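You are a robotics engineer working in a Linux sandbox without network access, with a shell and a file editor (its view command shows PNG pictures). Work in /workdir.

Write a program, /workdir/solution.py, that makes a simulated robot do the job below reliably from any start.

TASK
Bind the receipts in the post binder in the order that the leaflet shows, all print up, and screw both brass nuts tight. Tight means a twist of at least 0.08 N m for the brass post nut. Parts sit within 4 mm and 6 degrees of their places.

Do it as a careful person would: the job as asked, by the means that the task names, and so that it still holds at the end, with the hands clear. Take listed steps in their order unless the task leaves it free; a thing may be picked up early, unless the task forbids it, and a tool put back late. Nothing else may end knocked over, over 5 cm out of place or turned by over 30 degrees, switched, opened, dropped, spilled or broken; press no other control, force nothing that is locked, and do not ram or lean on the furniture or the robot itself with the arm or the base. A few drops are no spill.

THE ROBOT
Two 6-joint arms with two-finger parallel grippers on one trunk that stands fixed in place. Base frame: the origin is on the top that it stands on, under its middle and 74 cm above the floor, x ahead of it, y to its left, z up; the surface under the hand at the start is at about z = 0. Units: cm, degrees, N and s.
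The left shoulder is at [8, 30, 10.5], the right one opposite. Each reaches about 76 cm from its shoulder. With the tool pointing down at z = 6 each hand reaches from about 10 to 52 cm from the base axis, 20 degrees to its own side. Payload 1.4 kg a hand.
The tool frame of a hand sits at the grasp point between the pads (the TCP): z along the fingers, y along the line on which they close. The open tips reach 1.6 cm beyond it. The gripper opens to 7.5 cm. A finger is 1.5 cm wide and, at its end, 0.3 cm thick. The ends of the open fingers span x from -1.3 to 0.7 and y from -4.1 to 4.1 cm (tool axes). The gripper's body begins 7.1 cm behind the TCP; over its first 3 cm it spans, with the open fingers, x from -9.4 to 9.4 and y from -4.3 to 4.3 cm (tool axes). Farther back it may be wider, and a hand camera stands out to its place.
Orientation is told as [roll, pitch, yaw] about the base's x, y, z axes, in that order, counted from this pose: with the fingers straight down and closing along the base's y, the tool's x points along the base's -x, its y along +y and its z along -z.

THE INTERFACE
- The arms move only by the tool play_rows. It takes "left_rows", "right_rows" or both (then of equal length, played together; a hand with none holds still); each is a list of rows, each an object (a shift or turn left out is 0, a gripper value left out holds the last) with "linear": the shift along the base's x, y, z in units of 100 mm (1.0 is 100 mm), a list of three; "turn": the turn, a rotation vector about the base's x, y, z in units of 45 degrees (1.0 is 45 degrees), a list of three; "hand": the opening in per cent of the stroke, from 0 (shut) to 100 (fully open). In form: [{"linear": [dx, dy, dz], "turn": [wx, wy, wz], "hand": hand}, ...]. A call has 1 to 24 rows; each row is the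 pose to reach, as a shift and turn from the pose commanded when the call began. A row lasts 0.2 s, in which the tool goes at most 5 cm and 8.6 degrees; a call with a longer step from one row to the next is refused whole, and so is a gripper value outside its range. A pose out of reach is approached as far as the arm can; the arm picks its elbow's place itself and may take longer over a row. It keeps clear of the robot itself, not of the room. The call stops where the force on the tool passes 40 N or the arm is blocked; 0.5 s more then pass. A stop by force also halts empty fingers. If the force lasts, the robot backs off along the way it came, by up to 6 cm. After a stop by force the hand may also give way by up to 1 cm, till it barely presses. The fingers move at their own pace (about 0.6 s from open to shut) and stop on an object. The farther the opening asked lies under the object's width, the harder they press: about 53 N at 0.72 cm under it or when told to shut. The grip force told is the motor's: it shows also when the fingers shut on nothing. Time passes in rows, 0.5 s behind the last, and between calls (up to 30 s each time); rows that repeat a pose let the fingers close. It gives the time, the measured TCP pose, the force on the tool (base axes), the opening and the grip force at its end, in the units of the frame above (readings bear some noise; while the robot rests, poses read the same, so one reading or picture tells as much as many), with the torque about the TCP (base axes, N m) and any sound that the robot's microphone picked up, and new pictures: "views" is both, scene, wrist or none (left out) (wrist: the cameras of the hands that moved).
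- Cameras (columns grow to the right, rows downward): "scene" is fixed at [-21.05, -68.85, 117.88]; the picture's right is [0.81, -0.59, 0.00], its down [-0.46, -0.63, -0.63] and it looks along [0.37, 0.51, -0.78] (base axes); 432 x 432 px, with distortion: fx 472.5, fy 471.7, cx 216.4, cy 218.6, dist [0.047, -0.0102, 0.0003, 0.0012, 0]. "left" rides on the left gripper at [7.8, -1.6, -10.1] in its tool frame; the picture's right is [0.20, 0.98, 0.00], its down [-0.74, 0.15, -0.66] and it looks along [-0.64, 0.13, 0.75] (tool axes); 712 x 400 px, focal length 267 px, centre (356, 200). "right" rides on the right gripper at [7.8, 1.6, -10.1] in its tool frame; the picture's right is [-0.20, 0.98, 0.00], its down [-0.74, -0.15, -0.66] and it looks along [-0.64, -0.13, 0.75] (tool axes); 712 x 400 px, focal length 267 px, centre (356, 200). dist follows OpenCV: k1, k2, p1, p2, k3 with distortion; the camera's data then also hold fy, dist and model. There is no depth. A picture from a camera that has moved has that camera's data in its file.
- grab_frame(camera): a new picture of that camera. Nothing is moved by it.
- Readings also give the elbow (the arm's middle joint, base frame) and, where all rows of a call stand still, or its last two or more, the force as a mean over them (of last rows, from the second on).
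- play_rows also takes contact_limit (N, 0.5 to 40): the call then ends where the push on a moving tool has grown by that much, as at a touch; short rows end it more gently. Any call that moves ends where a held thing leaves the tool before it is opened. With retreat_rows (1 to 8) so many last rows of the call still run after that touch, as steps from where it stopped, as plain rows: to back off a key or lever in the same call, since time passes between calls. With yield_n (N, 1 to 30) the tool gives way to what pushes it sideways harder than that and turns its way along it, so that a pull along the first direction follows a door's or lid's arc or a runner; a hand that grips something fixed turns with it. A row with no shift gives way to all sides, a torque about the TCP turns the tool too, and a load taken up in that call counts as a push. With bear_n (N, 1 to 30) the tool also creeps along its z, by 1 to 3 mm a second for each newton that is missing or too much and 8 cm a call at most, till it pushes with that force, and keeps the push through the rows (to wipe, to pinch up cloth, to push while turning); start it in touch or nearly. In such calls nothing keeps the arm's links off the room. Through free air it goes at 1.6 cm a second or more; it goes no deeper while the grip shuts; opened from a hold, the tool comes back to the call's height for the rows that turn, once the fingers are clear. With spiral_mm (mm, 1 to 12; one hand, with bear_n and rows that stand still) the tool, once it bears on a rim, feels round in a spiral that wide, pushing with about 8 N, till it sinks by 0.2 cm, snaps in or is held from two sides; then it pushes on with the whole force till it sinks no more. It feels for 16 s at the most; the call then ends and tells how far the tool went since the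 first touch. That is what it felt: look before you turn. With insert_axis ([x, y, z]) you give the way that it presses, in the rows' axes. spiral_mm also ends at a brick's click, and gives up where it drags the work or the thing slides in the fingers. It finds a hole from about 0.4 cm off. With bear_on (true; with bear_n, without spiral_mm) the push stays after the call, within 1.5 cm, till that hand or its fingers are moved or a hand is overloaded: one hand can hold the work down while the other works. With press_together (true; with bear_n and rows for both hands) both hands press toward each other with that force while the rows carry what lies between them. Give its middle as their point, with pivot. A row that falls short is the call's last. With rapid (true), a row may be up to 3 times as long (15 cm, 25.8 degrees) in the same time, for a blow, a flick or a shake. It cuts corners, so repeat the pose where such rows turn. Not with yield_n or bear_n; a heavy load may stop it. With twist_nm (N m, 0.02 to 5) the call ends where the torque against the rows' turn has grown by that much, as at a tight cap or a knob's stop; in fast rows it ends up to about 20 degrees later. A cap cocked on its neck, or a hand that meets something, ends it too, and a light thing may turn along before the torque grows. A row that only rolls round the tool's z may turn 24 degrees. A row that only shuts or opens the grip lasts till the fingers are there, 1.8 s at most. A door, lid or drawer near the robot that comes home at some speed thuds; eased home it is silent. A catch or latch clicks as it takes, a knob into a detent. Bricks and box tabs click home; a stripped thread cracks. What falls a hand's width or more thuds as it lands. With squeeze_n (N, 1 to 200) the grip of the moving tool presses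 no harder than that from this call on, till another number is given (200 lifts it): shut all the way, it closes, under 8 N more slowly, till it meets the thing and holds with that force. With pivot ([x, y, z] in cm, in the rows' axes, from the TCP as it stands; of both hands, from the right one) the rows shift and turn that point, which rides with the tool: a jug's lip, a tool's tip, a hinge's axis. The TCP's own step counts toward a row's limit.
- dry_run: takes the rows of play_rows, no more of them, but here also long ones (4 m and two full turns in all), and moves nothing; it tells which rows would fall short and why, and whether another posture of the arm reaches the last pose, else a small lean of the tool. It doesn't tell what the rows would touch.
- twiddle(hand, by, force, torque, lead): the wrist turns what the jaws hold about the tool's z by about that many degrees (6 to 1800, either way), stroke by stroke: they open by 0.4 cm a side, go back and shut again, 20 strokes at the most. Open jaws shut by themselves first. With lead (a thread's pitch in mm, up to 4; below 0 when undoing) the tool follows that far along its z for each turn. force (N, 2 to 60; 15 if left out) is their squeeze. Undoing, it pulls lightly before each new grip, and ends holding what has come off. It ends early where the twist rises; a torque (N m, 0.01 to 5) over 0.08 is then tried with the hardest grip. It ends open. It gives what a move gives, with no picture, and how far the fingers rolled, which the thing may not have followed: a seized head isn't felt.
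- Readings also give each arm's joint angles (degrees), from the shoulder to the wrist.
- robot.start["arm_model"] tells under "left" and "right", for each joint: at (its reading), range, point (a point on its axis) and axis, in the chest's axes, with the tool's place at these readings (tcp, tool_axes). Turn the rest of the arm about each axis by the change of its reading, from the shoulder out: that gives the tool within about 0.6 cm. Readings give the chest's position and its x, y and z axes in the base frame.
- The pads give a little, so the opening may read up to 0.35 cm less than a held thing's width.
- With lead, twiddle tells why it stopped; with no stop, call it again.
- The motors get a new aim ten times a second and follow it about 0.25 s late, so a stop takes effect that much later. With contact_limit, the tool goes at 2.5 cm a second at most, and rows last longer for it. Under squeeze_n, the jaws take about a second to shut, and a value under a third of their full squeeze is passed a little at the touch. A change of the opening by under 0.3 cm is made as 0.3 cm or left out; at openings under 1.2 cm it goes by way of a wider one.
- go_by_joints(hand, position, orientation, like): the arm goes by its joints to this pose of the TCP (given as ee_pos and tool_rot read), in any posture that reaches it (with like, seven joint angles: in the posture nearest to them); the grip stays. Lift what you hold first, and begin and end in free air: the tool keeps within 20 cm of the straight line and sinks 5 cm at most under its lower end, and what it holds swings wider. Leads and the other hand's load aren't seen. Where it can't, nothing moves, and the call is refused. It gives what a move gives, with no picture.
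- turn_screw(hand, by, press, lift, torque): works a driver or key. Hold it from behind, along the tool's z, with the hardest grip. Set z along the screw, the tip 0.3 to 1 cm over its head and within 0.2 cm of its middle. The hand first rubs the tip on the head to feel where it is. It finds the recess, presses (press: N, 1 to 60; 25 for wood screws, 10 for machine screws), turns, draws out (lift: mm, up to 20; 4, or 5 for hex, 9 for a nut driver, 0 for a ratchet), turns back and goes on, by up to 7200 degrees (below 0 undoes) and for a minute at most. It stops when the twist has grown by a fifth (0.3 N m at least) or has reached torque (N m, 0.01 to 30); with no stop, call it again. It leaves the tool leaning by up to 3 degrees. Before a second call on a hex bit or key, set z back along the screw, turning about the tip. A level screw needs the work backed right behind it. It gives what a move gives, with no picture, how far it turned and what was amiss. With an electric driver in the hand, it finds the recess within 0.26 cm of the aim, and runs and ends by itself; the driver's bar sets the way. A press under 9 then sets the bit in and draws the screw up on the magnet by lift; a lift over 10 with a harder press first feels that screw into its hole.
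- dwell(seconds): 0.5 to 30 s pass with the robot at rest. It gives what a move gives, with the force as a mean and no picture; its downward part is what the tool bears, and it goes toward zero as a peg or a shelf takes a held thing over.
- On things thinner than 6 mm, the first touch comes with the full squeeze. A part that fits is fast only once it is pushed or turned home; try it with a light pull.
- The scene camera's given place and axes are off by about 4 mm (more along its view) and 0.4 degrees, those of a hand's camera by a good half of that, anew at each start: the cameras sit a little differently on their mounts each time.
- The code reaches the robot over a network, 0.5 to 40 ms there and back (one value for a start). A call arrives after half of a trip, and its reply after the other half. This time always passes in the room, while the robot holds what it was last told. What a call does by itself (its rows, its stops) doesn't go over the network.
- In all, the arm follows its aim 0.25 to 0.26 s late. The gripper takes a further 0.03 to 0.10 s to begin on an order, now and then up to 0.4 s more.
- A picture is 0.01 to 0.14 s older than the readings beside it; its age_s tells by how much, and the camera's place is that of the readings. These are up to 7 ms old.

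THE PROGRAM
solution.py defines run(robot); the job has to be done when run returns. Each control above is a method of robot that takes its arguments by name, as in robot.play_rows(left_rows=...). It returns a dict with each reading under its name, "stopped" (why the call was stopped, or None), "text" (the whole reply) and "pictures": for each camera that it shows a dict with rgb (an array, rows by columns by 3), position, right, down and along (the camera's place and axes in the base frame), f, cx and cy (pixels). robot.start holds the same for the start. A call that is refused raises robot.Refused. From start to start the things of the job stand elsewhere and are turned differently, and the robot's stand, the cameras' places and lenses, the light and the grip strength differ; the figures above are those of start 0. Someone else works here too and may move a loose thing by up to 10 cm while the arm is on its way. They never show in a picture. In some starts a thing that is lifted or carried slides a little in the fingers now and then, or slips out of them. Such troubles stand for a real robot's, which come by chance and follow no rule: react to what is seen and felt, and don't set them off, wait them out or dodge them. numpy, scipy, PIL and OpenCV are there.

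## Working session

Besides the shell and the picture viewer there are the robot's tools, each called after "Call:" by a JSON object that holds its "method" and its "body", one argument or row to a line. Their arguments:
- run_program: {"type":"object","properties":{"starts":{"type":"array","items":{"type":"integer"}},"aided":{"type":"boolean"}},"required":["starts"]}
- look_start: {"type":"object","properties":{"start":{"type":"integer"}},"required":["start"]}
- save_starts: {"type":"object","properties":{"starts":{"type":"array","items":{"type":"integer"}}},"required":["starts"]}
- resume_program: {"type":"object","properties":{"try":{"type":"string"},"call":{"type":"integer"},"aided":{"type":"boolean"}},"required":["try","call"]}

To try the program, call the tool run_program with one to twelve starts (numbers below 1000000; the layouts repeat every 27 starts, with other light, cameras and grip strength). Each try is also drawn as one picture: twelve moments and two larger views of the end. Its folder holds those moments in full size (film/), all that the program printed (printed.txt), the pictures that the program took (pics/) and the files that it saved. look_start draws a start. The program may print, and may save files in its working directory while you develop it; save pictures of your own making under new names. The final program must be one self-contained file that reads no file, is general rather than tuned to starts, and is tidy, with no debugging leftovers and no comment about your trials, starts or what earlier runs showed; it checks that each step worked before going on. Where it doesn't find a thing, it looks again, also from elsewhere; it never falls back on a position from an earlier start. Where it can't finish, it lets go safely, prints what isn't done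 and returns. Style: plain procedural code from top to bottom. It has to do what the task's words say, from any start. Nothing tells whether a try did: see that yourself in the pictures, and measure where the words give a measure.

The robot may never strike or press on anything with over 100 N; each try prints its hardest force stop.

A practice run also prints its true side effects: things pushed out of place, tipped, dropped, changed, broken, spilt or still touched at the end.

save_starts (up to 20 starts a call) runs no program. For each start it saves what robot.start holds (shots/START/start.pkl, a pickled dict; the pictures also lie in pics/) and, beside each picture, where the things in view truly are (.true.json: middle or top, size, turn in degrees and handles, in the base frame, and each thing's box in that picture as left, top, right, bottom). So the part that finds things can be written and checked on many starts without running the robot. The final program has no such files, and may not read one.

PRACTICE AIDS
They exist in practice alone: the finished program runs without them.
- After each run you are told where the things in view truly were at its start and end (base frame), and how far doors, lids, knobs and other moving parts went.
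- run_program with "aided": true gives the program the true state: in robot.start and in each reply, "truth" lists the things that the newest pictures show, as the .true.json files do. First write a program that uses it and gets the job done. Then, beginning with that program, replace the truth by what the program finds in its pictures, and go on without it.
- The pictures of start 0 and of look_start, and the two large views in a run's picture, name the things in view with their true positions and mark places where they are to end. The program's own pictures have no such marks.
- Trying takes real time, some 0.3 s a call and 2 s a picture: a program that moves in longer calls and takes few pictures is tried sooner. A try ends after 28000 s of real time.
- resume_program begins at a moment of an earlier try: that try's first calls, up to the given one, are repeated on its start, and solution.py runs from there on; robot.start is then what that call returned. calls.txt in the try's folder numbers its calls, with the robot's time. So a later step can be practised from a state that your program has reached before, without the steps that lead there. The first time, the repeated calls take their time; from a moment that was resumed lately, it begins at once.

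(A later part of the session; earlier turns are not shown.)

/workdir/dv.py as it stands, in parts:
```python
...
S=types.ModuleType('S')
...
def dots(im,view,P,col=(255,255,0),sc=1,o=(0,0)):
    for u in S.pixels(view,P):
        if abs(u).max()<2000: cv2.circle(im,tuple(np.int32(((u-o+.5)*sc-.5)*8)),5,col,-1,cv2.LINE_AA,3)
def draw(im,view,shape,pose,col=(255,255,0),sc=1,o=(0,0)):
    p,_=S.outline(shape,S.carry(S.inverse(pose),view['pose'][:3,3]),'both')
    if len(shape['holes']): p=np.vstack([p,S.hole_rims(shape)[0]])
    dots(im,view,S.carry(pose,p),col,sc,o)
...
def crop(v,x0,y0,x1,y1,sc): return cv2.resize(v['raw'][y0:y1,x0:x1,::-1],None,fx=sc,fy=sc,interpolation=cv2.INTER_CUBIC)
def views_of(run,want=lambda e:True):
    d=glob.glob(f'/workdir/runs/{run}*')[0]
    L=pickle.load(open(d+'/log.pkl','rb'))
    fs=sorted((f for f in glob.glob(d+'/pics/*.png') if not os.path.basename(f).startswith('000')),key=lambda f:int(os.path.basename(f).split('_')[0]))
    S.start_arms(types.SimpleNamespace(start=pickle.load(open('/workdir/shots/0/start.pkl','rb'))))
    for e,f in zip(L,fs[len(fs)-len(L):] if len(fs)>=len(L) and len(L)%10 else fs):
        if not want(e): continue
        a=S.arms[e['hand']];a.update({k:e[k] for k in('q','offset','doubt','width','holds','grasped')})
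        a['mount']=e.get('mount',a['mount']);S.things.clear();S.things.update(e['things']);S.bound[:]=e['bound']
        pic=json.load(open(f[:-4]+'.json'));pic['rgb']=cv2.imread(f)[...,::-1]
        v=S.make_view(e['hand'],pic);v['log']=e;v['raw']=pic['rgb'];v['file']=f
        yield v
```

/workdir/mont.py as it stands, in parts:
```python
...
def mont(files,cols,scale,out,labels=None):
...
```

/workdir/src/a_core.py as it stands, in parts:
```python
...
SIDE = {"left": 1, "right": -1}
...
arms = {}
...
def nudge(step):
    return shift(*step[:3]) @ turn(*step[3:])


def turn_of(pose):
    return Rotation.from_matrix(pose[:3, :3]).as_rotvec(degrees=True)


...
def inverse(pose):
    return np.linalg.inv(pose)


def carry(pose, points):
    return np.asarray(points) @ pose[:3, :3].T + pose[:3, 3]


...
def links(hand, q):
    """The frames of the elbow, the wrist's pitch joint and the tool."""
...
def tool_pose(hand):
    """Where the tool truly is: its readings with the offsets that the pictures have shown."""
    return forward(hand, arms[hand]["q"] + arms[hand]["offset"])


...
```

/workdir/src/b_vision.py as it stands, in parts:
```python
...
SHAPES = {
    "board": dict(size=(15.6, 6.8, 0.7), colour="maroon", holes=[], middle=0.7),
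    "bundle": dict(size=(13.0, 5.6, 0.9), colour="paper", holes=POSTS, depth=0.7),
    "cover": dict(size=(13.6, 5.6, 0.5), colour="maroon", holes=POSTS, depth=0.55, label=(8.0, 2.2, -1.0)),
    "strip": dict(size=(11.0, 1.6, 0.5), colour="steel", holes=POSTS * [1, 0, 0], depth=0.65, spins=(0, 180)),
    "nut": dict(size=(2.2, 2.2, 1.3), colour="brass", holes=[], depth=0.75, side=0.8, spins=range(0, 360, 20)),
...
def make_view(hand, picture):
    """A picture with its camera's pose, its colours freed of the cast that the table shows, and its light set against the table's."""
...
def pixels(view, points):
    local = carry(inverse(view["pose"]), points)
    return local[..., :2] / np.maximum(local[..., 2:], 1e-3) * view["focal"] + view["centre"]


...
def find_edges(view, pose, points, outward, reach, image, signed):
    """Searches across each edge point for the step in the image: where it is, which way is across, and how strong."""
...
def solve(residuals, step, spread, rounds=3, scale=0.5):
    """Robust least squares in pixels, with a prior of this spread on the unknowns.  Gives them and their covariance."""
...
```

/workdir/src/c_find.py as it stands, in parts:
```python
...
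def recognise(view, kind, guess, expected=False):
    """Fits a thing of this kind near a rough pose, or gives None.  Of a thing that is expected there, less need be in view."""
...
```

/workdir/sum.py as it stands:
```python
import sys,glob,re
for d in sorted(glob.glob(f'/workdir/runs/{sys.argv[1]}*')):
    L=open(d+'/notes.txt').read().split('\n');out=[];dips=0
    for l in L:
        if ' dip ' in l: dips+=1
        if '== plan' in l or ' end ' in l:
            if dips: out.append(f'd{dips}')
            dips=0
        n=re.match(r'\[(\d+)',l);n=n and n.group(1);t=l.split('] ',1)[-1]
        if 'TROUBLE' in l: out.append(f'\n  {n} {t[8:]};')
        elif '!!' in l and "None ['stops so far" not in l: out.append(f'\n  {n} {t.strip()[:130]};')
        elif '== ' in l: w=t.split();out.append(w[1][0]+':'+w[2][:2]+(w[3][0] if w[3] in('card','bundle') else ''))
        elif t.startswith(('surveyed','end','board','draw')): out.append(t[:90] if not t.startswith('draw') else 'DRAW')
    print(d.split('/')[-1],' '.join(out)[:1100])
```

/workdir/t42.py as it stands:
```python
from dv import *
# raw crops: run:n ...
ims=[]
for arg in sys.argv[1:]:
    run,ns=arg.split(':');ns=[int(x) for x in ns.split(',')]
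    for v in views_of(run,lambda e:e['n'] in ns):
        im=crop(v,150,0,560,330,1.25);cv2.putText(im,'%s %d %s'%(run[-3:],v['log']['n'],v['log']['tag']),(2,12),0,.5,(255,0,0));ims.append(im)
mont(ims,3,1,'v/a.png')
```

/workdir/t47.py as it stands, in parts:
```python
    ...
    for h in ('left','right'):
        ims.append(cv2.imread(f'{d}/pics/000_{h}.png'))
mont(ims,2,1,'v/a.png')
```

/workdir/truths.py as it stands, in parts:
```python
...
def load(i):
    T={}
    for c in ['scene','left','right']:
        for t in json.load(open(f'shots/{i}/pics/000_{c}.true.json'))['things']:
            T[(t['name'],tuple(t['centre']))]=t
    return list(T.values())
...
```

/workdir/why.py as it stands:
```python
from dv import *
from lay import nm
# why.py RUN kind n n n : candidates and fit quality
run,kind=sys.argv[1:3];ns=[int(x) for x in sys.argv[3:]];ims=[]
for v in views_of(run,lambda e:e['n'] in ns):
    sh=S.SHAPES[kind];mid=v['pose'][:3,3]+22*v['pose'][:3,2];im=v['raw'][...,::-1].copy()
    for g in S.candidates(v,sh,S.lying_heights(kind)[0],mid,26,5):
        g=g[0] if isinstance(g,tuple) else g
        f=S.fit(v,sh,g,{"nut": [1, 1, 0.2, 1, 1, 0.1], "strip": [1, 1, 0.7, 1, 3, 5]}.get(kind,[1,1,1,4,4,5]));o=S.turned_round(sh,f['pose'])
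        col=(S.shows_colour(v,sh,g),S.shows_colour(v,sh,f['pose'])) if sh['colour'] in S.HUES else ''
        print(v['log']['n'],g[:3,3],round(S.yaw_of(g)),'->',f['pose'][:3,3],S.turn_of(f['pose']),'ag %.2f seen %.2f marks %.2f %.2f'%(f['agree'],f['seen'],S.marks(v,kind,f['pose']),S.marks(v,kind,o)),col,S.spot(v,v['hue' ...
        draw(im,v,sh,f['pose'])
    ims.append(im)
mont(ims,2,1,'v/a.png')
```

View /workdir/v/a.png

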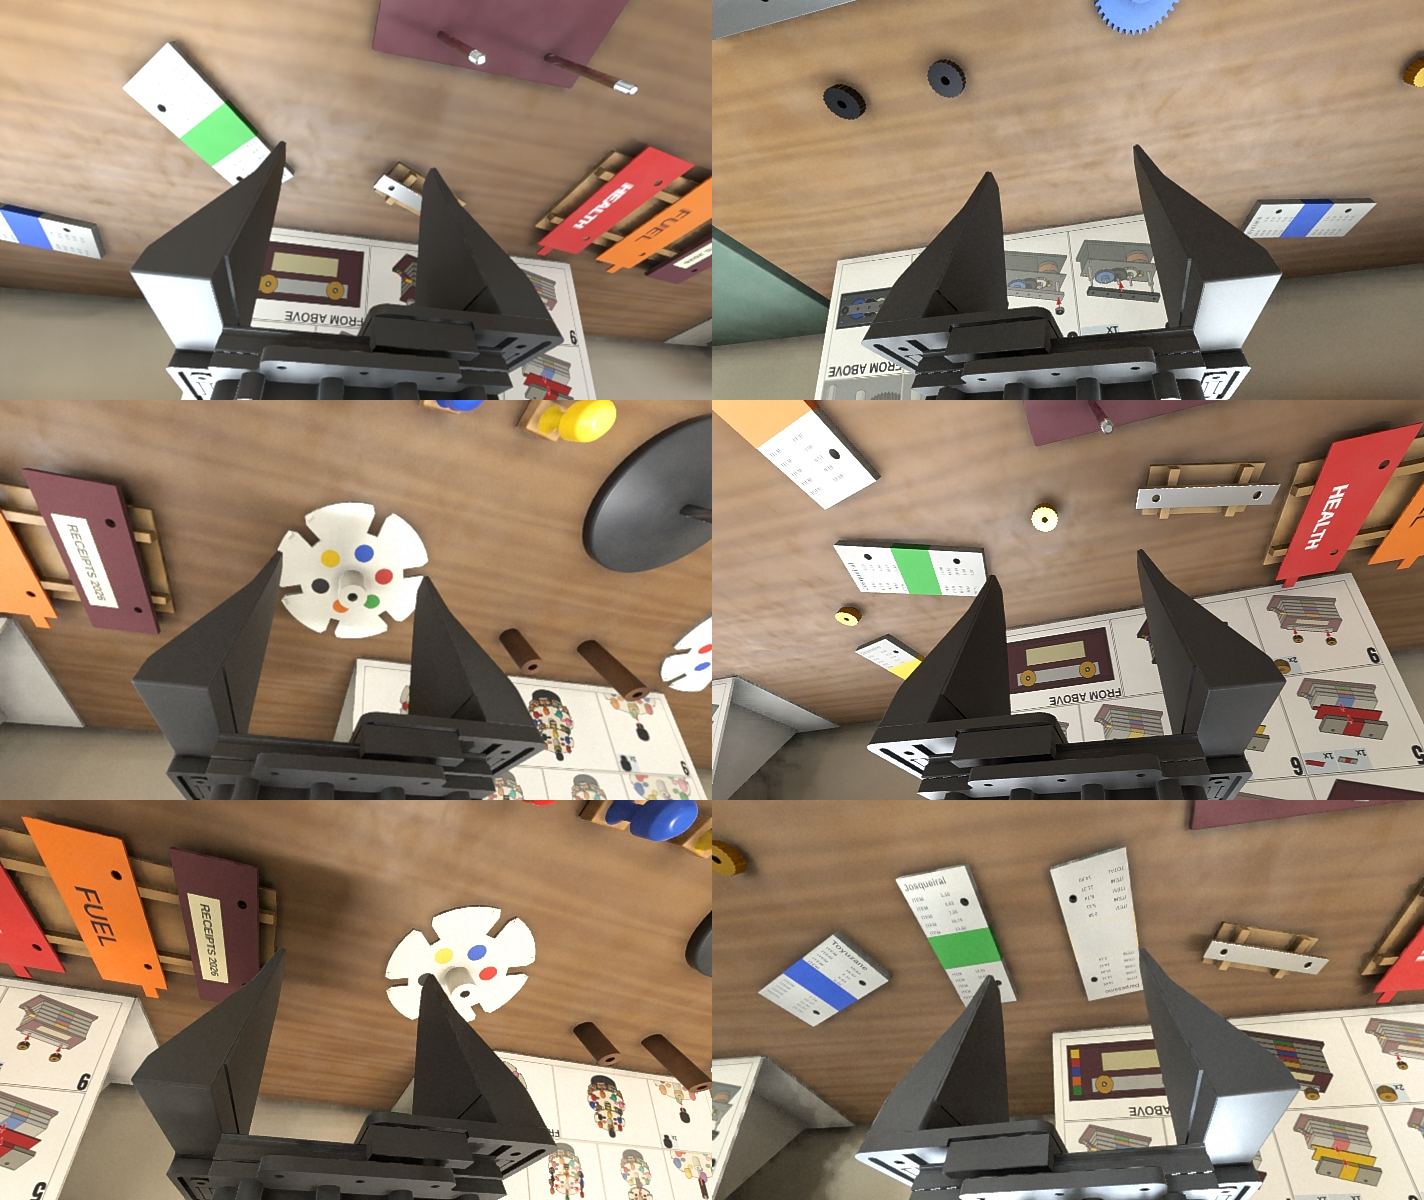

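```bash
cd /workdir; python3 sum.py 031_start55; ./nt 031_start55 40 110 40
```

```text
031_start55 r:grc p:grc 
  57 green card the fingers do not get down beside it; p:grc 
  70 green card the fingers do not get down beside it; p:grc 
  83 green card the fingers do not get down beside it; p:grc 
  96 green card the fingers do not get down beside it; p:grc 
  109 green card the fingers do not get down beside it; p:grc 
  122 green card the fingers do not get down beside it; p:grc 
  135 green card the fingers do not get down beside it; p:grc 
  148 green card the fingers do not get down beside it; p:grc 
  161 green card the fingers do not get down beside it; p:grc 
  179 green card the fingers do not get down beside it; p:grc 
  192 green card the fingers do not get down beside it; end 372 s cpu 28 0 0
[41] held green card ag 0.95 seen 0.77 d [0.03 0. 0.04] [0.04 0.85 0.01] T[25.1, 29.5] y-9.0 t1 z[5.5, 5.9] 
[45] == plan green card right flip lean -0 along 0 [-0. 0. 0.2] [0. 0. 0.] from [16. 2.02 0.2 ] [0. 0. 0.]
[48] stud [-0.5 -0.75] 0.15
[48] stud [-1.5 0.5] 0.14
[48] top board ag 0.86 seen 0.86 d [-0.05 0.08 0.5 ] [ 0.35 1.51 -4.7 ] T[32.5, -2.6] y-90.0 t0 z[0.0, 8.3] 
[51] stud [ 0.75 -0.25] 0.47
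[51] stud [2.75 5.5 ] 0.35
[51] top board ag 0.83 seen 0.79 d [-0.22 -0.15 -0.08] [-0.38 1.51 -0.14] T[32.5, -2.6] y-90.0 t0 z[0.0, 8.3] 
[51] studs [-1.11 -1.99 -0.54 -1.17] [ 0.03 0.05 -0.13 -0.2 ]
[54] close green card [-0.68 -0.55 0.04] [ 0. 0. -4.44] T[17.8, 2.3] y1.0 t0 z[0.0, 0.2]
[57] gripped [-0.12 0.76 1.21] F [-0.7, 4.2, 11.9] T [-0.65, 0.19, -0.01] w 7.46 g 0.2
[57] TROUBLE green card the fingers do not get down beside it
[61] == plan green card right flip lean 8 along 0 [-0. 0. 0.2] [-0. -0. 0.] from [15.32 1.46 0.24] [ 0. 0. -4.44]
[64] stud [-0.75 0. ] 0.53
[64] stud [-1.25 0.75] 0.6
[64] top board ag 0.86 seen 0.73 d [-0.11 -0.2 0.16] [-1.09 -0.08 -0.02] T[32.5, -2.6] y-90.0 t0 z[0.0, 8.3] 
[64] studs [-0.8 -0.12 -1.21 0.51] [-0.02 0.06 -0.03 0.07]
[67] close green card [-0.01 0.55 0.01] [0. 0. 2.25] T[17.8, 2.7] y1.0 t0 z[0.0, 0.2]
[70] gripped [-0.01 1.06 1.34] F [0.6, 3.5, 12.1] T [-0.62, 0.07, 0.04] w 7.46 g 0.2
[70] TROUBLE green card the fingers do not get down beside it
[74] == plan green card right flip lean -0 along 0 [0. 0. 0.2] [-0. 0. -0.] from [15.36 2.01 0.25] [ 0. 0. -2.2]
[77] stud [1.75 0. ] 0.49
[77] stud [3.75 6.5 ] 0.16
[77] top board ag 0.84 seen 0.75 d [ 0.21 -0.03 -0.08] [0.26 1.7 0.37] T[32.5, -2.6] y-90.0 t0 z[0.0, 8.3] 
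[77] studs [-0.2 -0.85] [ 0.06 -0. -0.01 -0. ]
[80] close green card [ 0.21 -0. -0. ] [0. 0. 0.03] T[17.8, 3.0] y1.0 t0 z[0.0, 0.2]
[83] gripped [0.04 1.02 1.41] F [-0.4, 5.3, 12.9] T [-0.66, 0.14, 0.0] w 7.46 g 0.1
[83] TROUBLE green card the fingers do not get down beside it
[87] == plan green card right flip lean 16 along 1 [0. 0. 0.2] [-0. -0. 0.] from [15.57 2. 0.25] [ 0. 0. -2.16]
[90] stud [-0.75 -0.75] 0.48
[90] stud [-1.75 -1.5 ] 0.48
[90] top board ag 0.94 seen 0.69 d [-0.33 -0.17 0.02] [-1.01 -0.67 -0.39] T[32.5, -2.6] y-90.0 t0 z[0.0, 8.3] 
[90] studs [-0.41 -0.36 -0.66 1.54] [-0.11 0.06 -0.08 0.2 ]
[93] close green card [-0.44 0.19 0.01] [0. 0. 2.39] T[17.8, 3.0] y1.0 t0 z[0.0, 0.2]
[96] gripped [-0.05 0.76 1.1 ] F [1.7, 3.5, 10.4] T [-0.57, 0.07, 0.05] w 7.46 g 0.0
[96] TROUBLE green card the fingers do not get down beside it
[100] == plan green card right flip lean 8 along 0 [0. 0. 0.2] [-0. 0. -0.] from [15.14 2.21 0.26] [0. 0. 0.22]
[103] stud [0.5 1.25] 0.55
[103] stud [1.25 4.25] 0.48
[103] top board ag 0.86 seen 0.71 d [ 0.22 -0.02 0.11] [-0.25 -0.25 -0.28] T[32.5, -2.6] y-90.0 t0 z[0.0, 8.3] 
```

```bash
cd /workdir; python3 sum.py 031_start77 | head -8; ./nt 031_start77 90 200 40 | grep -v "stud"
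```

```text
031_start77 p:grc r:grb d1 p:grb d1 p:orc 
  115 orange card another grip is needed; r:orc p:orc d2 p:orb 
  175 orange bundle it is not where it was; p:orb 
  189 orange bundle it is not where it was; p:orb 
  203 orange bundle it is not where it was; p:orb 
  217 orange bundle it is not where it was; p:orb 
  231 orange bundle it is not where it was; p:orb 
  245 orange bundle it is not where it was; p:orb 
[93] close green bundle [-0.49 0.01 0. ] [0. 0. 1.11] T[21.6, -63.9] y121.0 t0 z[0.0, 0.9]
[95] gripped [-0.09 -0.12 -0.03] F [-1.5, -0.5, 4.1] T [0.04, -0.2, 0.03] w 5.49 g 60.5
[97] held green bundle ag 0.98 seen 0.91 d [ 0.02 0.14 -0.02] [ 1.03 0.08 -0.01] T[21.6, -63.9] y121.0 t1 z[3.8, 4.9] 
[100] held green bundle ag 1.00 seen 0.91 d [ 0. 0.01 -0.02] [0.26 0.13 0. ] T[32.4, -21.7] y-90.0 t1 z[10.3, 11.5] 
[102] dip [0.11 0.08] exp [0.07 0.01] gap 0.45 sunk 0.88 
[103] press green bundle 1.2 1.97
[104] held green bundle ag 0.96 seen 0.91 d [ 0. -0. 0.] [-0.13 -0.02 0.03] T[32.4, -22.0] y-90.0 t4 z[5.9, 7.5] 
[105] lowered [0.06 0.09 0.25] F [5.2, 1.3, 1.9] T [0.05, 0.11, -0.03] w 5.49 g 59.4
[108] top green bundle ag 0.93 seen 1.00 d [0.06 0.02 0.16] [ 0.17 -0.19 -0.02] T[32.5, -22.0] y-90.0 t0 z[0.9, 1.8] T[32.5, -22.6] y-90.0 t0 z[0.0, 8.3]
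[108] == plan orange card right straight lean 16 along -1 [0. 0. 1.3] [ 0. -0. -0.] from [45.84 1.96 1.5 ] [ 0. 0. -1.82]
[112] top green bundle ag 0.92 seen 0.68 d [-0.02 0.14 -0.07] [ 0.09 -0.24 0.06] T[32.5, -22.0] y-90.0 t0 z[0.9, 1.8] T[32.5, -22.6] y-90.0 t0 z[0.0, 8.3]
[115] close orange card [0.67 1.38 0.01] [0. 0. 0.96] T[47.1, 2.7] y-1.0 t0 z[1.3, 1.5]
[115] TROUBLE orange card another grip is needed
[121] == relay orange card left straight lean 16 along -1 [32. -3.55 0.2 ] [ 0. 0. -80.] from [46.56 3.32 1.51] [ 0. 0. -0.86] 0
[124] close orange card [-0.93 -1.18 0. ] [ 0. 0. -0.66] T[47.1, 2.7] y-1.0 t0 z[1.3, 1.5]
[127] close orange card [ 0.17 -0.06 0.01] [0. 0. 0.22] T[47.1, 2.7] y-1.0 t0 z[1.3, 1.5]
[129] gripped [ 0.09 -0.15 0.08] F [-1.4, 3.0, 3.7] T [-0.1, 0.17, -0.1] w 5.51 g 60.0
[131] held orange card ag 0.98 seen 0.77 d [-0.02 -0.15 -0. ] [-0.24 0.3 0.18] T[47.1, 2.5] y-1.0 t0 z[5.8, 6.0] 
[135] == plan orange card right flip lean -0 along 0 [0. 0. 1.3] [0. 0. 0.] from [32. -3.55 0.2 ] [ 0. 0. -80.]
[140] top green bundle ag 0.93 seen 0.99 d [0.03 0.08 0.05] [ 0.08 0.13 -0.23] T[32.5, -22.0] y-90.0 t0 z[0.9, 1.8] T[32.5, -22.6] y-90.0 t0 z[0.0, 8.3]
[143] close orange card [-0.79 0.76 0.01] [0. 0. 0.42] T[32.5, -3.8] y-80.0 t0 z[0.0, 0.2]
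[145] gripped [0.08 0.06 0.25] F [2.3, 1.9, 5.3] T [0.1, 0.28, 0.04] w 5.51 g 59.9
[147] held orange card ag 0.97 seen 0.78 d [-0.02 0.09 -0.01] [ 0.2 0.31 -0.09] T[32.5, -3.9] y-80.0 t1 z[4.1, 4.4] 
[149] held orange card ag 1.00 seen 0.78 d [-0. 0.01 -0.01] [-0.13 0.07 -0.03] T[32.5, -22.6] y-89.0 t0 z[10.4, 10.7] 
[152] dip [ 0.01 -0. ] exp [0.09 0.03] gap 0.68 sunk 0.82 
[153] press orange card 1.2 0.82
[154] press orange card 2.5 0.94
[156] held orange card ag 1.00 seen 0.78 d [ 0.01 -0. 0.02] [ 0.28 2.31 -0.03] T[32.5, -22.7] y-90.0 t2 z[9.4, 10.1] 
[159] dip [0.1 0.09] exp [0.09 0.03] gap 0.66 sunk 0.97 
```

```bash
cd /workdir; ./nt 031_start55 25 42 10; python3 t42.py 031_start55:33,34,35,36,54,67 031_start77:170,171,172,173,174,175; ls runs/031_start55/pics | grep png | head -24 | tr '\n' ' '
```

```text
[34] == relay green card left straight lean -10 along 0 [16. 2.02 0.2 ] [0. 0. 0.] from [23.08 30.09 1.5 ] [ 0. 0. -9.77] 0
[37] close green card [-0.2 -0.2 0.01] [0. 0. 0.15] T[24.7, 29.6] y-8.0 t0 z[1.3, 1.5]
[39] gripped [-0.16 0.02 0.06] F [0.9, 2.1, 4.3] T [-0.26, -0.11, -0.04] w 5.51 g 56.9
[41] held green card ag 0.95 seen 0.77 d [0.03 0. 0.04] [0.04 0.85 0.01] T[25.1, 29.5] y-9.0 t1 z[5.5, 5.9] 
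000_left.png 000_right.png 000_scene.png 009_left.png 012_left.png 016_right.png 020_left.png 023_left.png 027_right.png 029_right.png 034_left.png 038_right.png 041_right.png 046_left.png 050_left.png 055_left.png 064_right.png 068_right.png 072_right.png 084_right.png 088_right.png 100_right.png 103_right.png 115_right.png 
```

View /workdir/v/a.png

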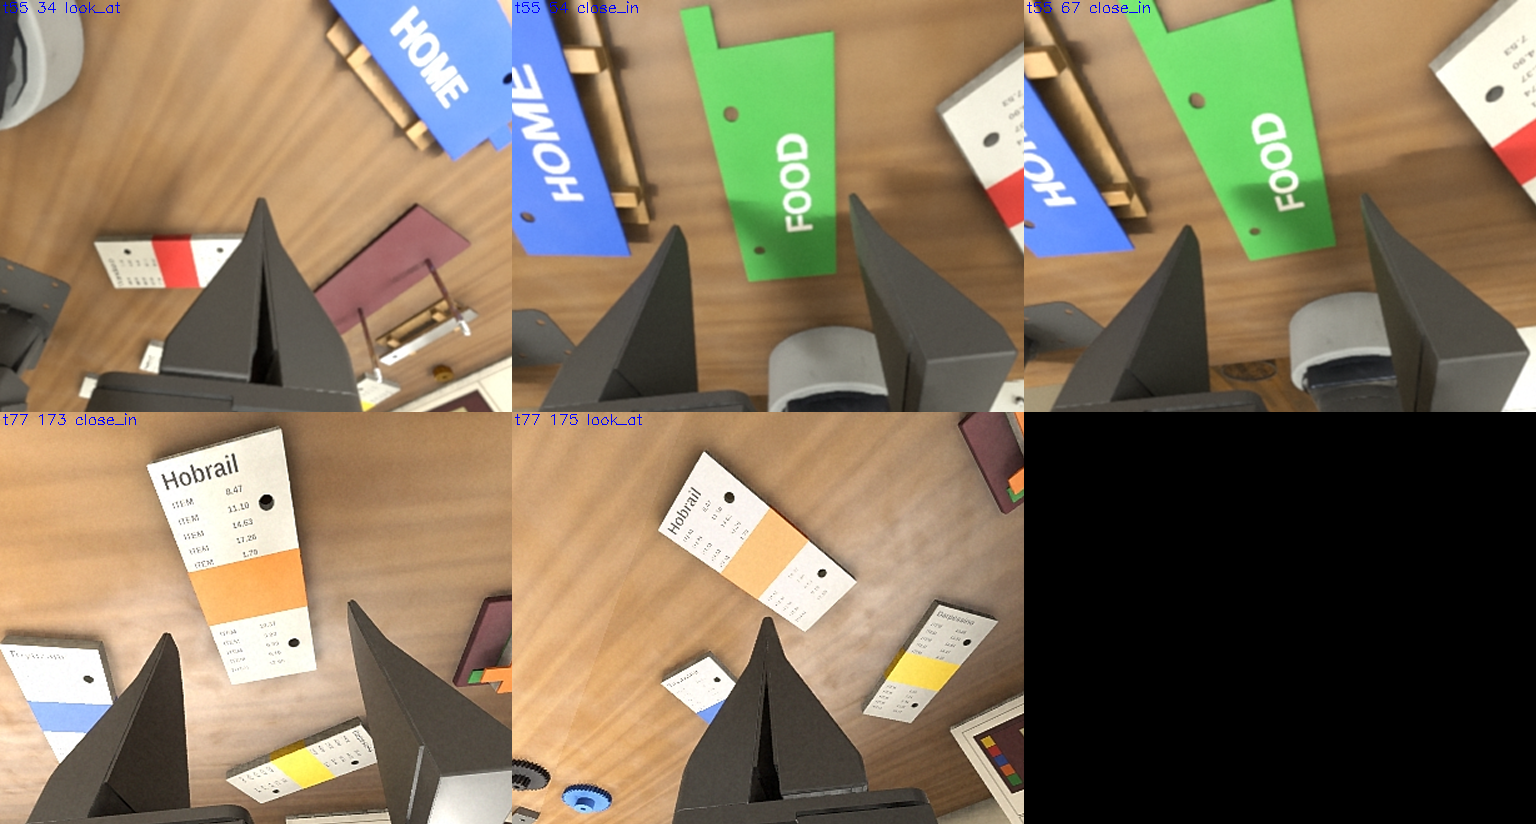

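```bash
cd /workdir; ls runs/031_start55/film; sed -n 55,60p runs/031_start55/calls.txt | cut -c1-300; cat runs/031_start55/printed.txt | tail -5 | cut -c1-400; python3 why.py 031_start77 bundle 173 175
```

```text
00_0s.png
01_28s.png
02_49s.png
03_82s.png
04_99s.png
05_128s.png
06_157s.png
07_200s.png
08_238s.png
09_305s.png
10_359s.png
11_428s.png
55 133.0 s play_rows
56 135.5 s play_rows
57 138.1 s play_rows
58 138.8 s play_rows
59 139.8 s play_rows
60 140.5 s play_rows
green card - the fingers do not get down beside it
green card - the fingers do not get down beside it
green card - the fingers do not get down beside it
green card - the fingers do not get down beside it
Not done: green card is not on the posts; green bundle is not on the posts; orange card is not on the posts; orange bundle is not on the posts; blue card is not on the posts; blue bundle is not on the posts; red card is not on the posts; red bundle is not on the posts; yellow card is not on the posts; yellow bundle is not on the posts; cover is not on the posts; strip is not on the posts; first nu
173 [ 44.77 -41.14   0.9 ] 120 -> [ 44.94 -41.12   0.68] [ -0.62   1.04 119.93] ag 0.89 seen 0.74 marks 0.05 1.90 (True, True) [ 0.15 -0.88]
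173 [ 19.12 -45.19   0.9 ] 10 -> [ 18.96 -44.96   1.11] [-2.03  2.42  7.26] ag 0.80 seen 0.50 marks 4.06 0.17 (True, True) None
173 [ 35.32 -58.24   0.9 ] 160 -> [ 35.94 -57.45   1.04] [  1.04   3.23 168.5 ] ag 0.63 seen 0.52 marks 0.00 1.92 (False, True) None
173 [ 48.82 -48.34   0.9 ] 120 -> [ 49.31 -48.13   0.61] [ -0.75   0.26 120.41] ag 0.65 seen 0.58 marks 0.02 1.65 (True, False) [ 0.2  -0.17]
173 [ 40.72 -34.39   0.9 ] 120 -> [ 40.18 -33.99   0.87] [ -1.45   3.5  118.98] ag 0.84 seen 0.55 marks 0.06 0.91 (True, True) None
175 [ 44.75 -41.52   0.9 ] 120 -> [ 44.56 -41.31   0.82] [ -0.4    1.29 119.4 ] ag 0.85 seen 1.00 marks 0.08 2.36 (True, True) [ 0.19 -0.87]
175 [ 26.75 -44.22   0.9 ] 10 -> [ 26.8  -44.06   0.95] [-1.27  0.41  7.1 ] ag 0.90 seen 0.97 marks 2.44 0.06 (True, True) [ 0.46 -0.31]
175 [ 18.65 -44.67   0.9 ] 0 -> [ 18.85 -45.05   0.98] [-4.85  5.42  5.6 ] ag 0.80 seen 0.64 marks 2.60 0.07 (False, False) [ 0.23 -0.25]
175 [ 22.25 -41.07   0.9 ] 100 -> [ 22.72 -42.44  -2.31] [ 0.93  0.37 97.07] ag 0.74 seen 0.63 marks 0.22 0.02 (False, False) [ 0.09 -0.04]
175 [ 47.9  -48.72   0.9 ] 110 -> [ 48.38 -48.38   1.03] [  0.45   0.98 119.09] ag 0.64 seen 0.63 marks 0.02 0.78 (True, False) [ 0.22 -0.18]
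```

View /workdir/runs/031_start55/film.png

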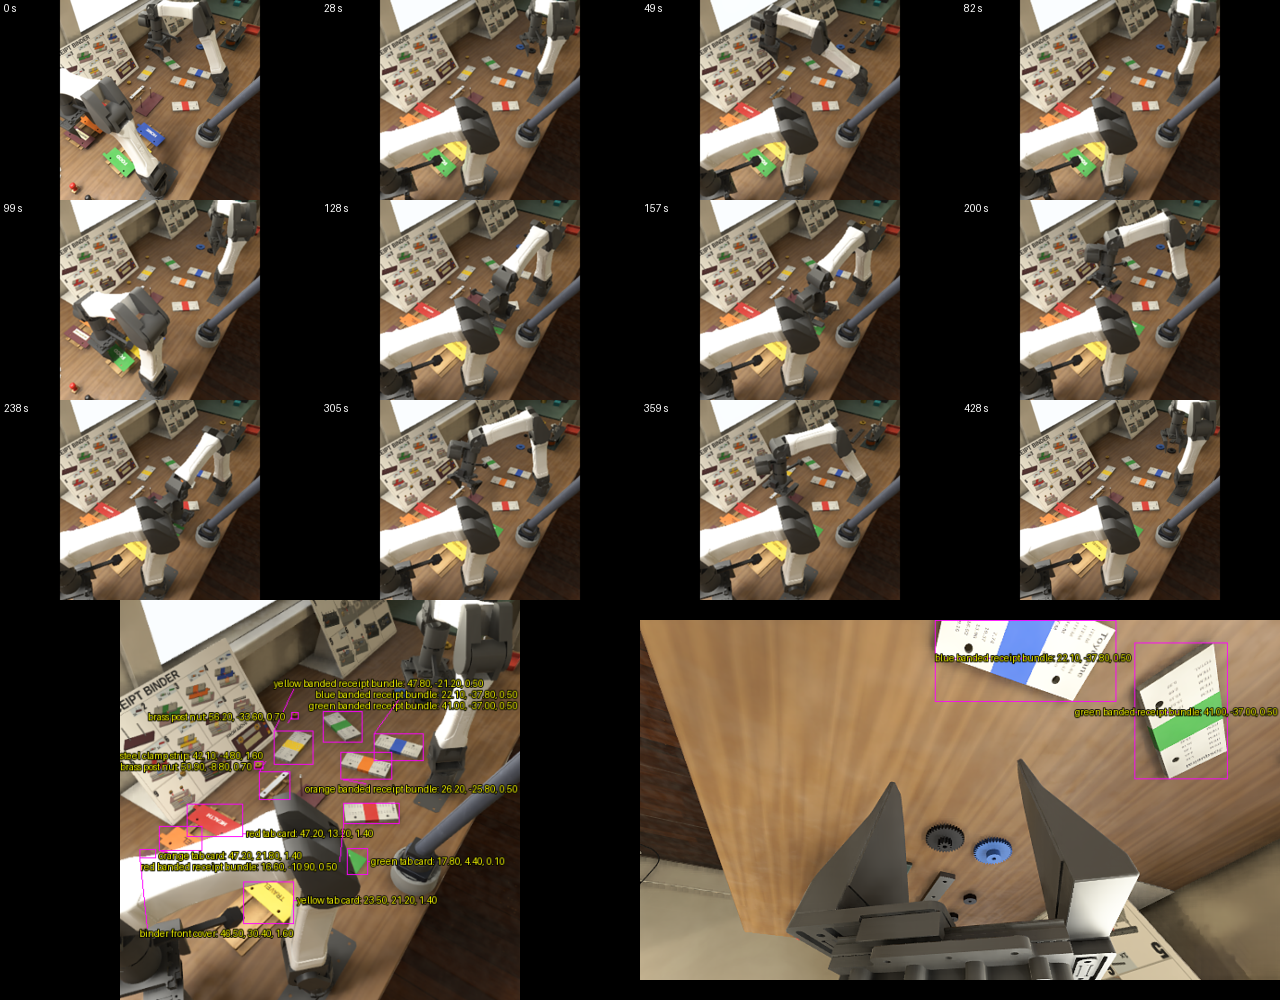

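```bash
cd /workdir; python3 - <<'E'
import cv2
from mont import mont
ims=[cv2.imread('runs/031_start55/film/'+f) for f in ('05_128s.png','06_157s.png','08_238s.png')]
print([i.shape for i in ims])
ims=[cv2.resize(i[i.shape[0]//8:i.shape[0]*7//8],None,fx=1.3,fy=1.3,interpolation=cv2.INTER_CUBIC) for i in ims]
mont(ims,3,1,'v/a.png')
E
cat mont.py; python3 - <<'E'
import sys; sys.path.insert(0,'/workdir')
from dv import *
for v in views_of('031_start55',lambda e:e['n'] in (54,67,80)):
    e=v['log'];print(e['q'],e['offset'],S.tool_pose('right')[:3,3],[l[:3,3] for l in S.links('right',e['q']+e['offset'])])
E
```

```text
[(400, 640, 3), (400, 640, 3), (400, 640, 3)]
import sys,cv2,numpy as np
def mont(files,cols,scale,out,labels=None):
    ims=[cv2.imread(f) if isinstance(f,str) else f for f in files]
    ims=[cv2.resize(i,None,fx=scale,fy=scale,interpolation=cv2.INTER_CUBIC if scale>1 else cv2.INTER_AREA) for i in ims]
    h=max(i.shape[0] for i in ims);w=max(i.shape[1] for i in ims)
    rows=(len(ims)+cols-1)//cols
    M=np.zeros((rows*h,cols*w,3),np.uint8)
    for k,i in enumerate(ims):
        r,c=divmod(k,cols);M[r*h:r*h+i.shape[0],c*w:c*w+i.shape[1]]=i
        if labels: cv2.putText(M,str(labels[k]),(c*w+4,r*h+16),0,0.55,(0,255,255),2)
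    cv2.imwrite(out,M)
if __name__=='__main__':
    mont(sys.argv[4:],int(sys.argv[1]),float(sys.argv[2]),sys.argv[3],[f.split('/')[-1][:-4] for f in sys.argv[4:]])
[ 79.6   13.5  105.87  56.45  87.54 -98.64] [ 0.   -0.38 -0.23  4.79  2.51 -1.31] [16.26  1.79  5.65] [array([  7.44, -22.14,  36.21]), array([11.84,  1.83, 29.68]), array([16.26,  1.79,  5.65])]
[ 76.17  13.67 104.35  59.58  79.26 -96.18] [ 0.   -0.39 -0.07  4.41  2.82 -2.98] [15.75  1.17  5.7 ] [array([  7.93, -22.17,  36.19]), array([13.78,  1.61, 30.18]), array([15.75,  1.17,  5.7 ])]
[ 81.09  14.19 105.05  56.74  87.12 -93.81] [ 0.   -0.54  0.17  4.75  3.05 -3.27] [15.47  1.89  5.55] [array([  7.27, -21.87,  36.15]), array([11.05,  2.19, 29.57]), array([15.47,  1.89,  5.55])]
```

View /workdir/v/a.png

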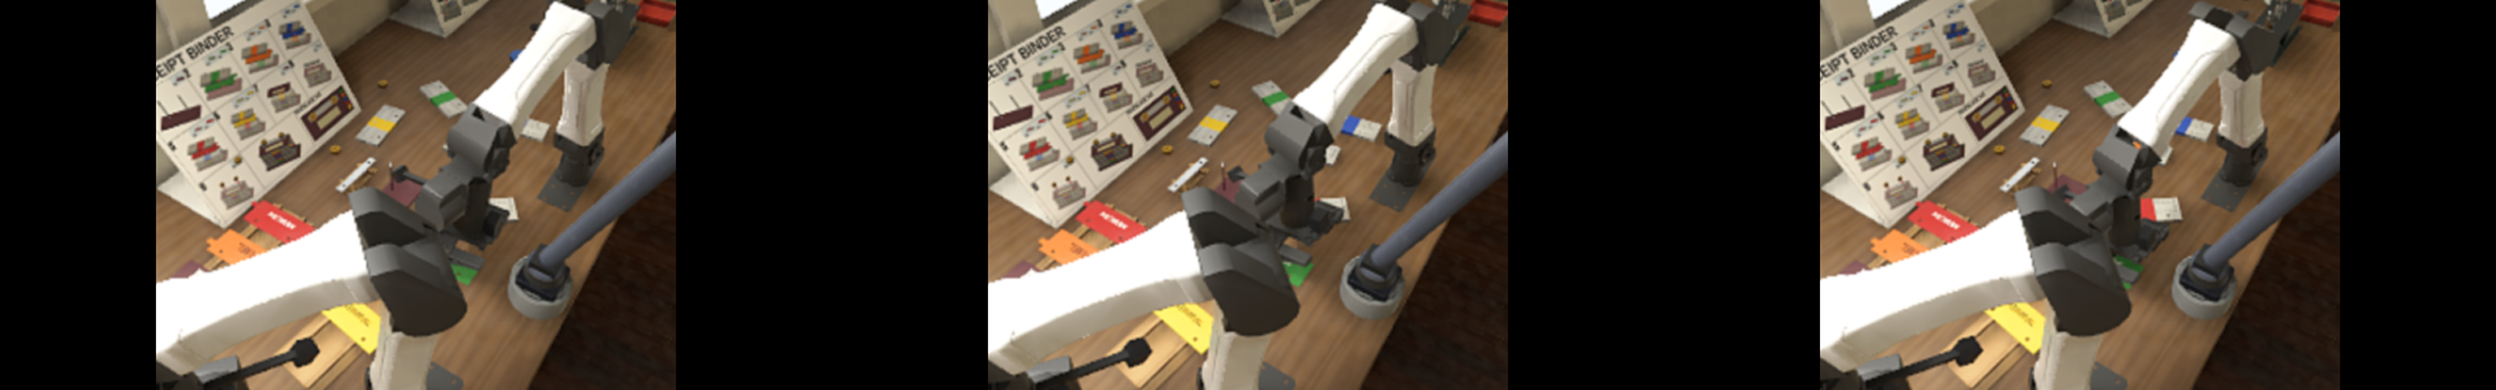

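```bash
cd /workdir; ./nt 031_start55 0 1 3; for r in runs/031_*; do echo $r $(grep mount $r/notes.txt | cut -d' ' -f3- | tr -s ' ' | tr '\n' ' '); done | cut -c1-200; cat > t48.py <<'E'
from dv import *
ims=[]
for v in views_of('031_start55',lambda e:e['n'] in (54,67,80)):
    e=v['log'];sh=S.SHAPES['green card'];last=e['things']['green card']
    f=S.recognise(v,'green card',last,True);print(f['pose'][:3,3],S.turn_of(f['pose']),f['agree'],f['seen'],np.sqrt(np.diag(f['covariance'])))
    print(' in tool',(S.inverse(S.tool_pose('right'))@f['pose'])[:3,3], 'q',e['q'],'off',e['offset'])
    im=crop(v,200,0,500,260,2);draw(im,v,sh,f['pose'],sc=2,o=(200,0));ims.append(im)
mont(ims,3,1,'v/a.png')
E
python3 t48.py
```

```text
[0] mount left [ 0.03 -0.04 -0.14 -0.02 0.01 0. ] 0.99
[0] mount right [ 0.01 0.27 -0.28 -0.18 -0.07 -0.02] 0.87
runs/031_start55 mount left [ 0.03 -0.04 -0.14 -0.02 0.01 0. ] 0.99 mount right [ 0.01 0.27 -0.28 -0.18 -0.07 -0.02] 0.87
runs/031_start56 mount left [ 0.04 -0.01 0.15 -0.09 0.08 0.1 ] 0.95 mount right [-0.13 0.07 -0.18 -0.05 -0.14 -0.06] 0.99
runs/031_start57 mount left [-0.12 0.07 -0.1 -0.09 -0.09 -0.03] 0.96 mount right [ 0.18 0.16 0.29 -0.14 0.12 0.03] 0.94
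runs/031_start60 mount left [-0.09 0.02 0.08 -0.08 -0.01 0.04] 0.97 mount right [-0.14 0.16 0.05 -0.22 -0.18 -0.1 ] 0.99
runs/031_start63 mount left [ 0.07 0.03 -0.49 0.14 0.03 -0.02] 0.94 mount right [-0.08 0.07 0.22 -0.04 -0.13 -0.08] 0.99
runs/031_start65 mount left [ 0.12 -0.2 -0.05 0.11 0.04 0. ] 0.99 mount right [-0.23 -0.1 0.14 -0.05 -0.34 -0.29] 0.96
runs/031_start68 mount left [-0.1 0.05 0.37 -0.16 -0.1 -0.04] 0.99 mount right [-0.12 0.05 0.21 -0.07 -0.13 -0.08] 0.94
runs/031_start71 mount left [-0.06 0.05 -0.3 -0.01 0. 0.04] 0.94 mount right [-0.08 -0.05 -0.51 0.14 -0.09 -0.02] 0.97
runs/031_start77 mount left [-0. 0.02 -0.06 0.07 -0.04 -0.01] 0.99 mount right [ 0.01 0.06 0.28 -0.14 -0.05 -0.07] 0.99
runs/031_start78 mount left [ 0.09 0.11 0.08 -0.12 0.14 0.13] 0.97 mount right [-0.04 -0.1 0.45 -0.14 -0.08 -0.06] 1.0
runs/031_start81 mount left [ 0.03 -0.06 0.04 -0.06 0.01 0.02] 0.96 mount right [ 0.03 -0.01 -0.1 -0.03 -0. 0. ] 0.99
runs/031_start86 mount left [ 0.07 -0.03 -0.38 0.12 0.03 0. ] 0.97 mount right [-0.12 -0.06 -0.17 0.11 -0.15 -0.06] 0.99
[15.36  1.45  0.37] [-0.74 -0.09 -4.38] 1.0 1.0 [0.01 0.01 0.03 0.76 0.24 0.1 ]
 in tool [-0.9   0.34  5.29] q [ 79.6   13.5  105.87  56.45  87.54 -98.64] off [ 0.   -0.38 -0.23  4.79  2.51 -1.31]
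[15.44  2.01  0.39] [-0.66 -0.36 -2.52] 0.9743589743589743 0.9811320754716981 [0.02 0.01 0.04 0.67 0.24 0.11]
 in tool [ 0.37 -0.84  5.31] q [ 76.17  13.67 104.35  59.58  79.26 -96.18] off [ 0.   -0.39 -0.07  4.41  2.82 -2.98]
[15.67  2.    0.36] [-0.74 -0.52 -2.16] 1.0 0.9748427672955975 [0.01 0.01 0.03 0.75 0.26 0.1 ]
 in tool [ 0.19 -0.15  5.2 ] q [ 81.09  14.19 105.05  56.74  87.12 -93.81] off [ 0.   -0.54  0.17  4.75  3.05 -3.27]
```

View /workdir/v/a.png

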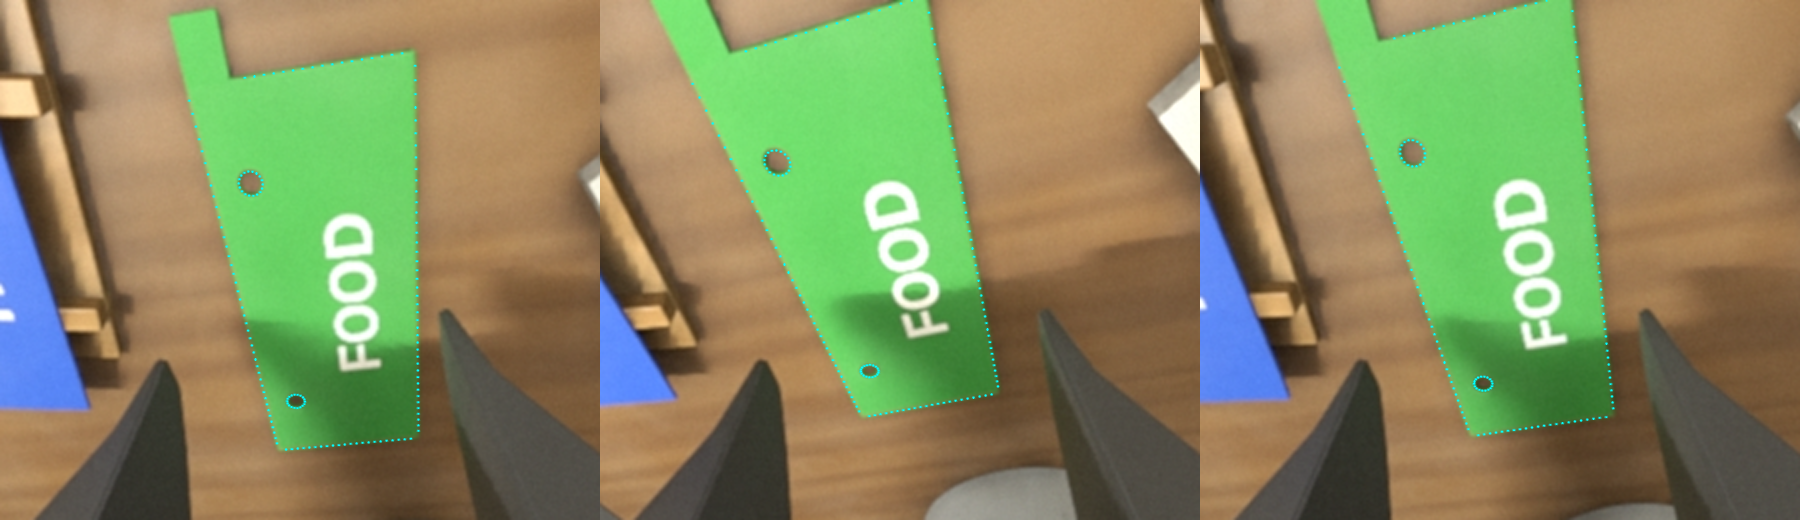

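```bash
cd /workdir; cat > t49.py <<'E'
from dv import *
def mount_fit(view,hand,prior=[0.15, 0.15, 0.3, 0.2, 0.2, 0.2]):
    view=dict(view,pose=np.eye(4),clear=np.ones((400,712),np.float32))
    darkness, mirror, step = -np.log(view["rgb"].max(axis=2) + 10), [-S.SIDE[hand], 1, 1], np.zeros(6)
    points = np.vstack([np.linspace(first, last, 12) for first, last in S.FINGER_EDGES]) * mirror
    outward = np.repeat([np.cross(last / last[2] - first / first[2], [0, 0, 1]) for first, last in S.FINGER_EDGES], 12, axis=0) * mirror
    for reach in (10, 6, 3, 2):
        edges, across, strength, _ = S.find_edges(view, S.nudge(step), points, outward, reach, darkness, True)
        def residuals(trial):
            return ((S.pixels(view, S.carry(S.nudge(trial), points)) - edges) * across).sum(axis=1)[strength > 0.15]
        step,cov = S.solve(residuals, step, prior, scale=reach / 4)
    return step,(np.abs(residuals(step)) < 0.9).mean(),points,view,cov
if __name__=='__main__':
  ims=[]
  for run in sys.argv[1:]:
    k={'left':0,'right':0}
    for v in views_of(run,lambda e:e['width']>7.4):
        h=v['hand']
        if k[h]>=5: continue
        k[h]+=1
        step,ag,pts,vw,cov=mount_fit(v,h);print(run,h,v['log']['n'],step,'%.2f'%ag,'toolz %.2f'%(-.66*step[1]+.75*step[2]),'w',v['log']['width'])
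        if h=='right' and k[h]==1:
            im=crop(v,130,100,630,400,2);dots(im,vw,S.carry(S.nudge(step),pts),sc=2,o=(130,100));ims.append(im)
    d=glob.glob(f'/workdir/runs/{run}*')[0]
    for h in ('left','right'):
        pic=json.load(open(f'{d}/pics/000_{h}.json'));pic['rgb']=cv2.imread(f'{d}/pics/000_{h}.png')[...,::-1];S.arms[h]['width']=7.5
        v=S.make_view(h,pic);v['raw']=pic['rgb'];step,ag,pts,vw,cov=mount_fit(v,h);print('start',h,step,'%.2f'%ag,'toolz %.2f'%(-.66*step[1]+.75*step[2]),np.sqrt(np.diag(cov)))
        if h=='right': im=crop(v,130,100,630,400,2);dots(im,vw,S.carry(S.nudge(step),pts),sc=2,o=(130,100));ims.append(im)
  mont(ims,2,1,'v/a.png')
E
python3 t49.py 031_start55
```

```text
031_start55 left 37 [ 0.03 -0.06 -0.05 -0.04  0.03 -0.01] 0.95 toolz 0.01 w 7.45
031_start55 right 51 [ 0.06  0.3  -0.43 -0.15 -0.05 -0.03] 0.61 toolz -0.52 w 7.47
031_start55 right 54 [-0.21  0.17  0.7  -0.28 -0.21 -0.11] 0.96 toolz 0.41 w 7.47
031_start55 right 64 [-0.04  0.3  -0.13 -0.19 -0.06 -0.01] 0.77 toolz -0.29 w 7.47
031_start55 right 67 [-0.21  0.16  0.74 -0.3  -0.24 -0.16] 0.94 toolz 0.45 w 7.47
031_start55 right 77 [ 0.02  0.3  -0.31 -0.17 -0.05 -0.01] 0.74 toolz -0.43 w 7.47
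start left [ 0.03 -0.04 -0.14 -0.02  0.01  0.  ] 0.99 toolz -0.08 [0.04 0.03 0.05 0.15 0.16 0.15]
start right [ 0.01  0.27 -0.28 -0.18 -0.07 -0.02] 0.87 toolz -0.39 [0.05 0.05 0.15 0.18 0.19 0.19]
```

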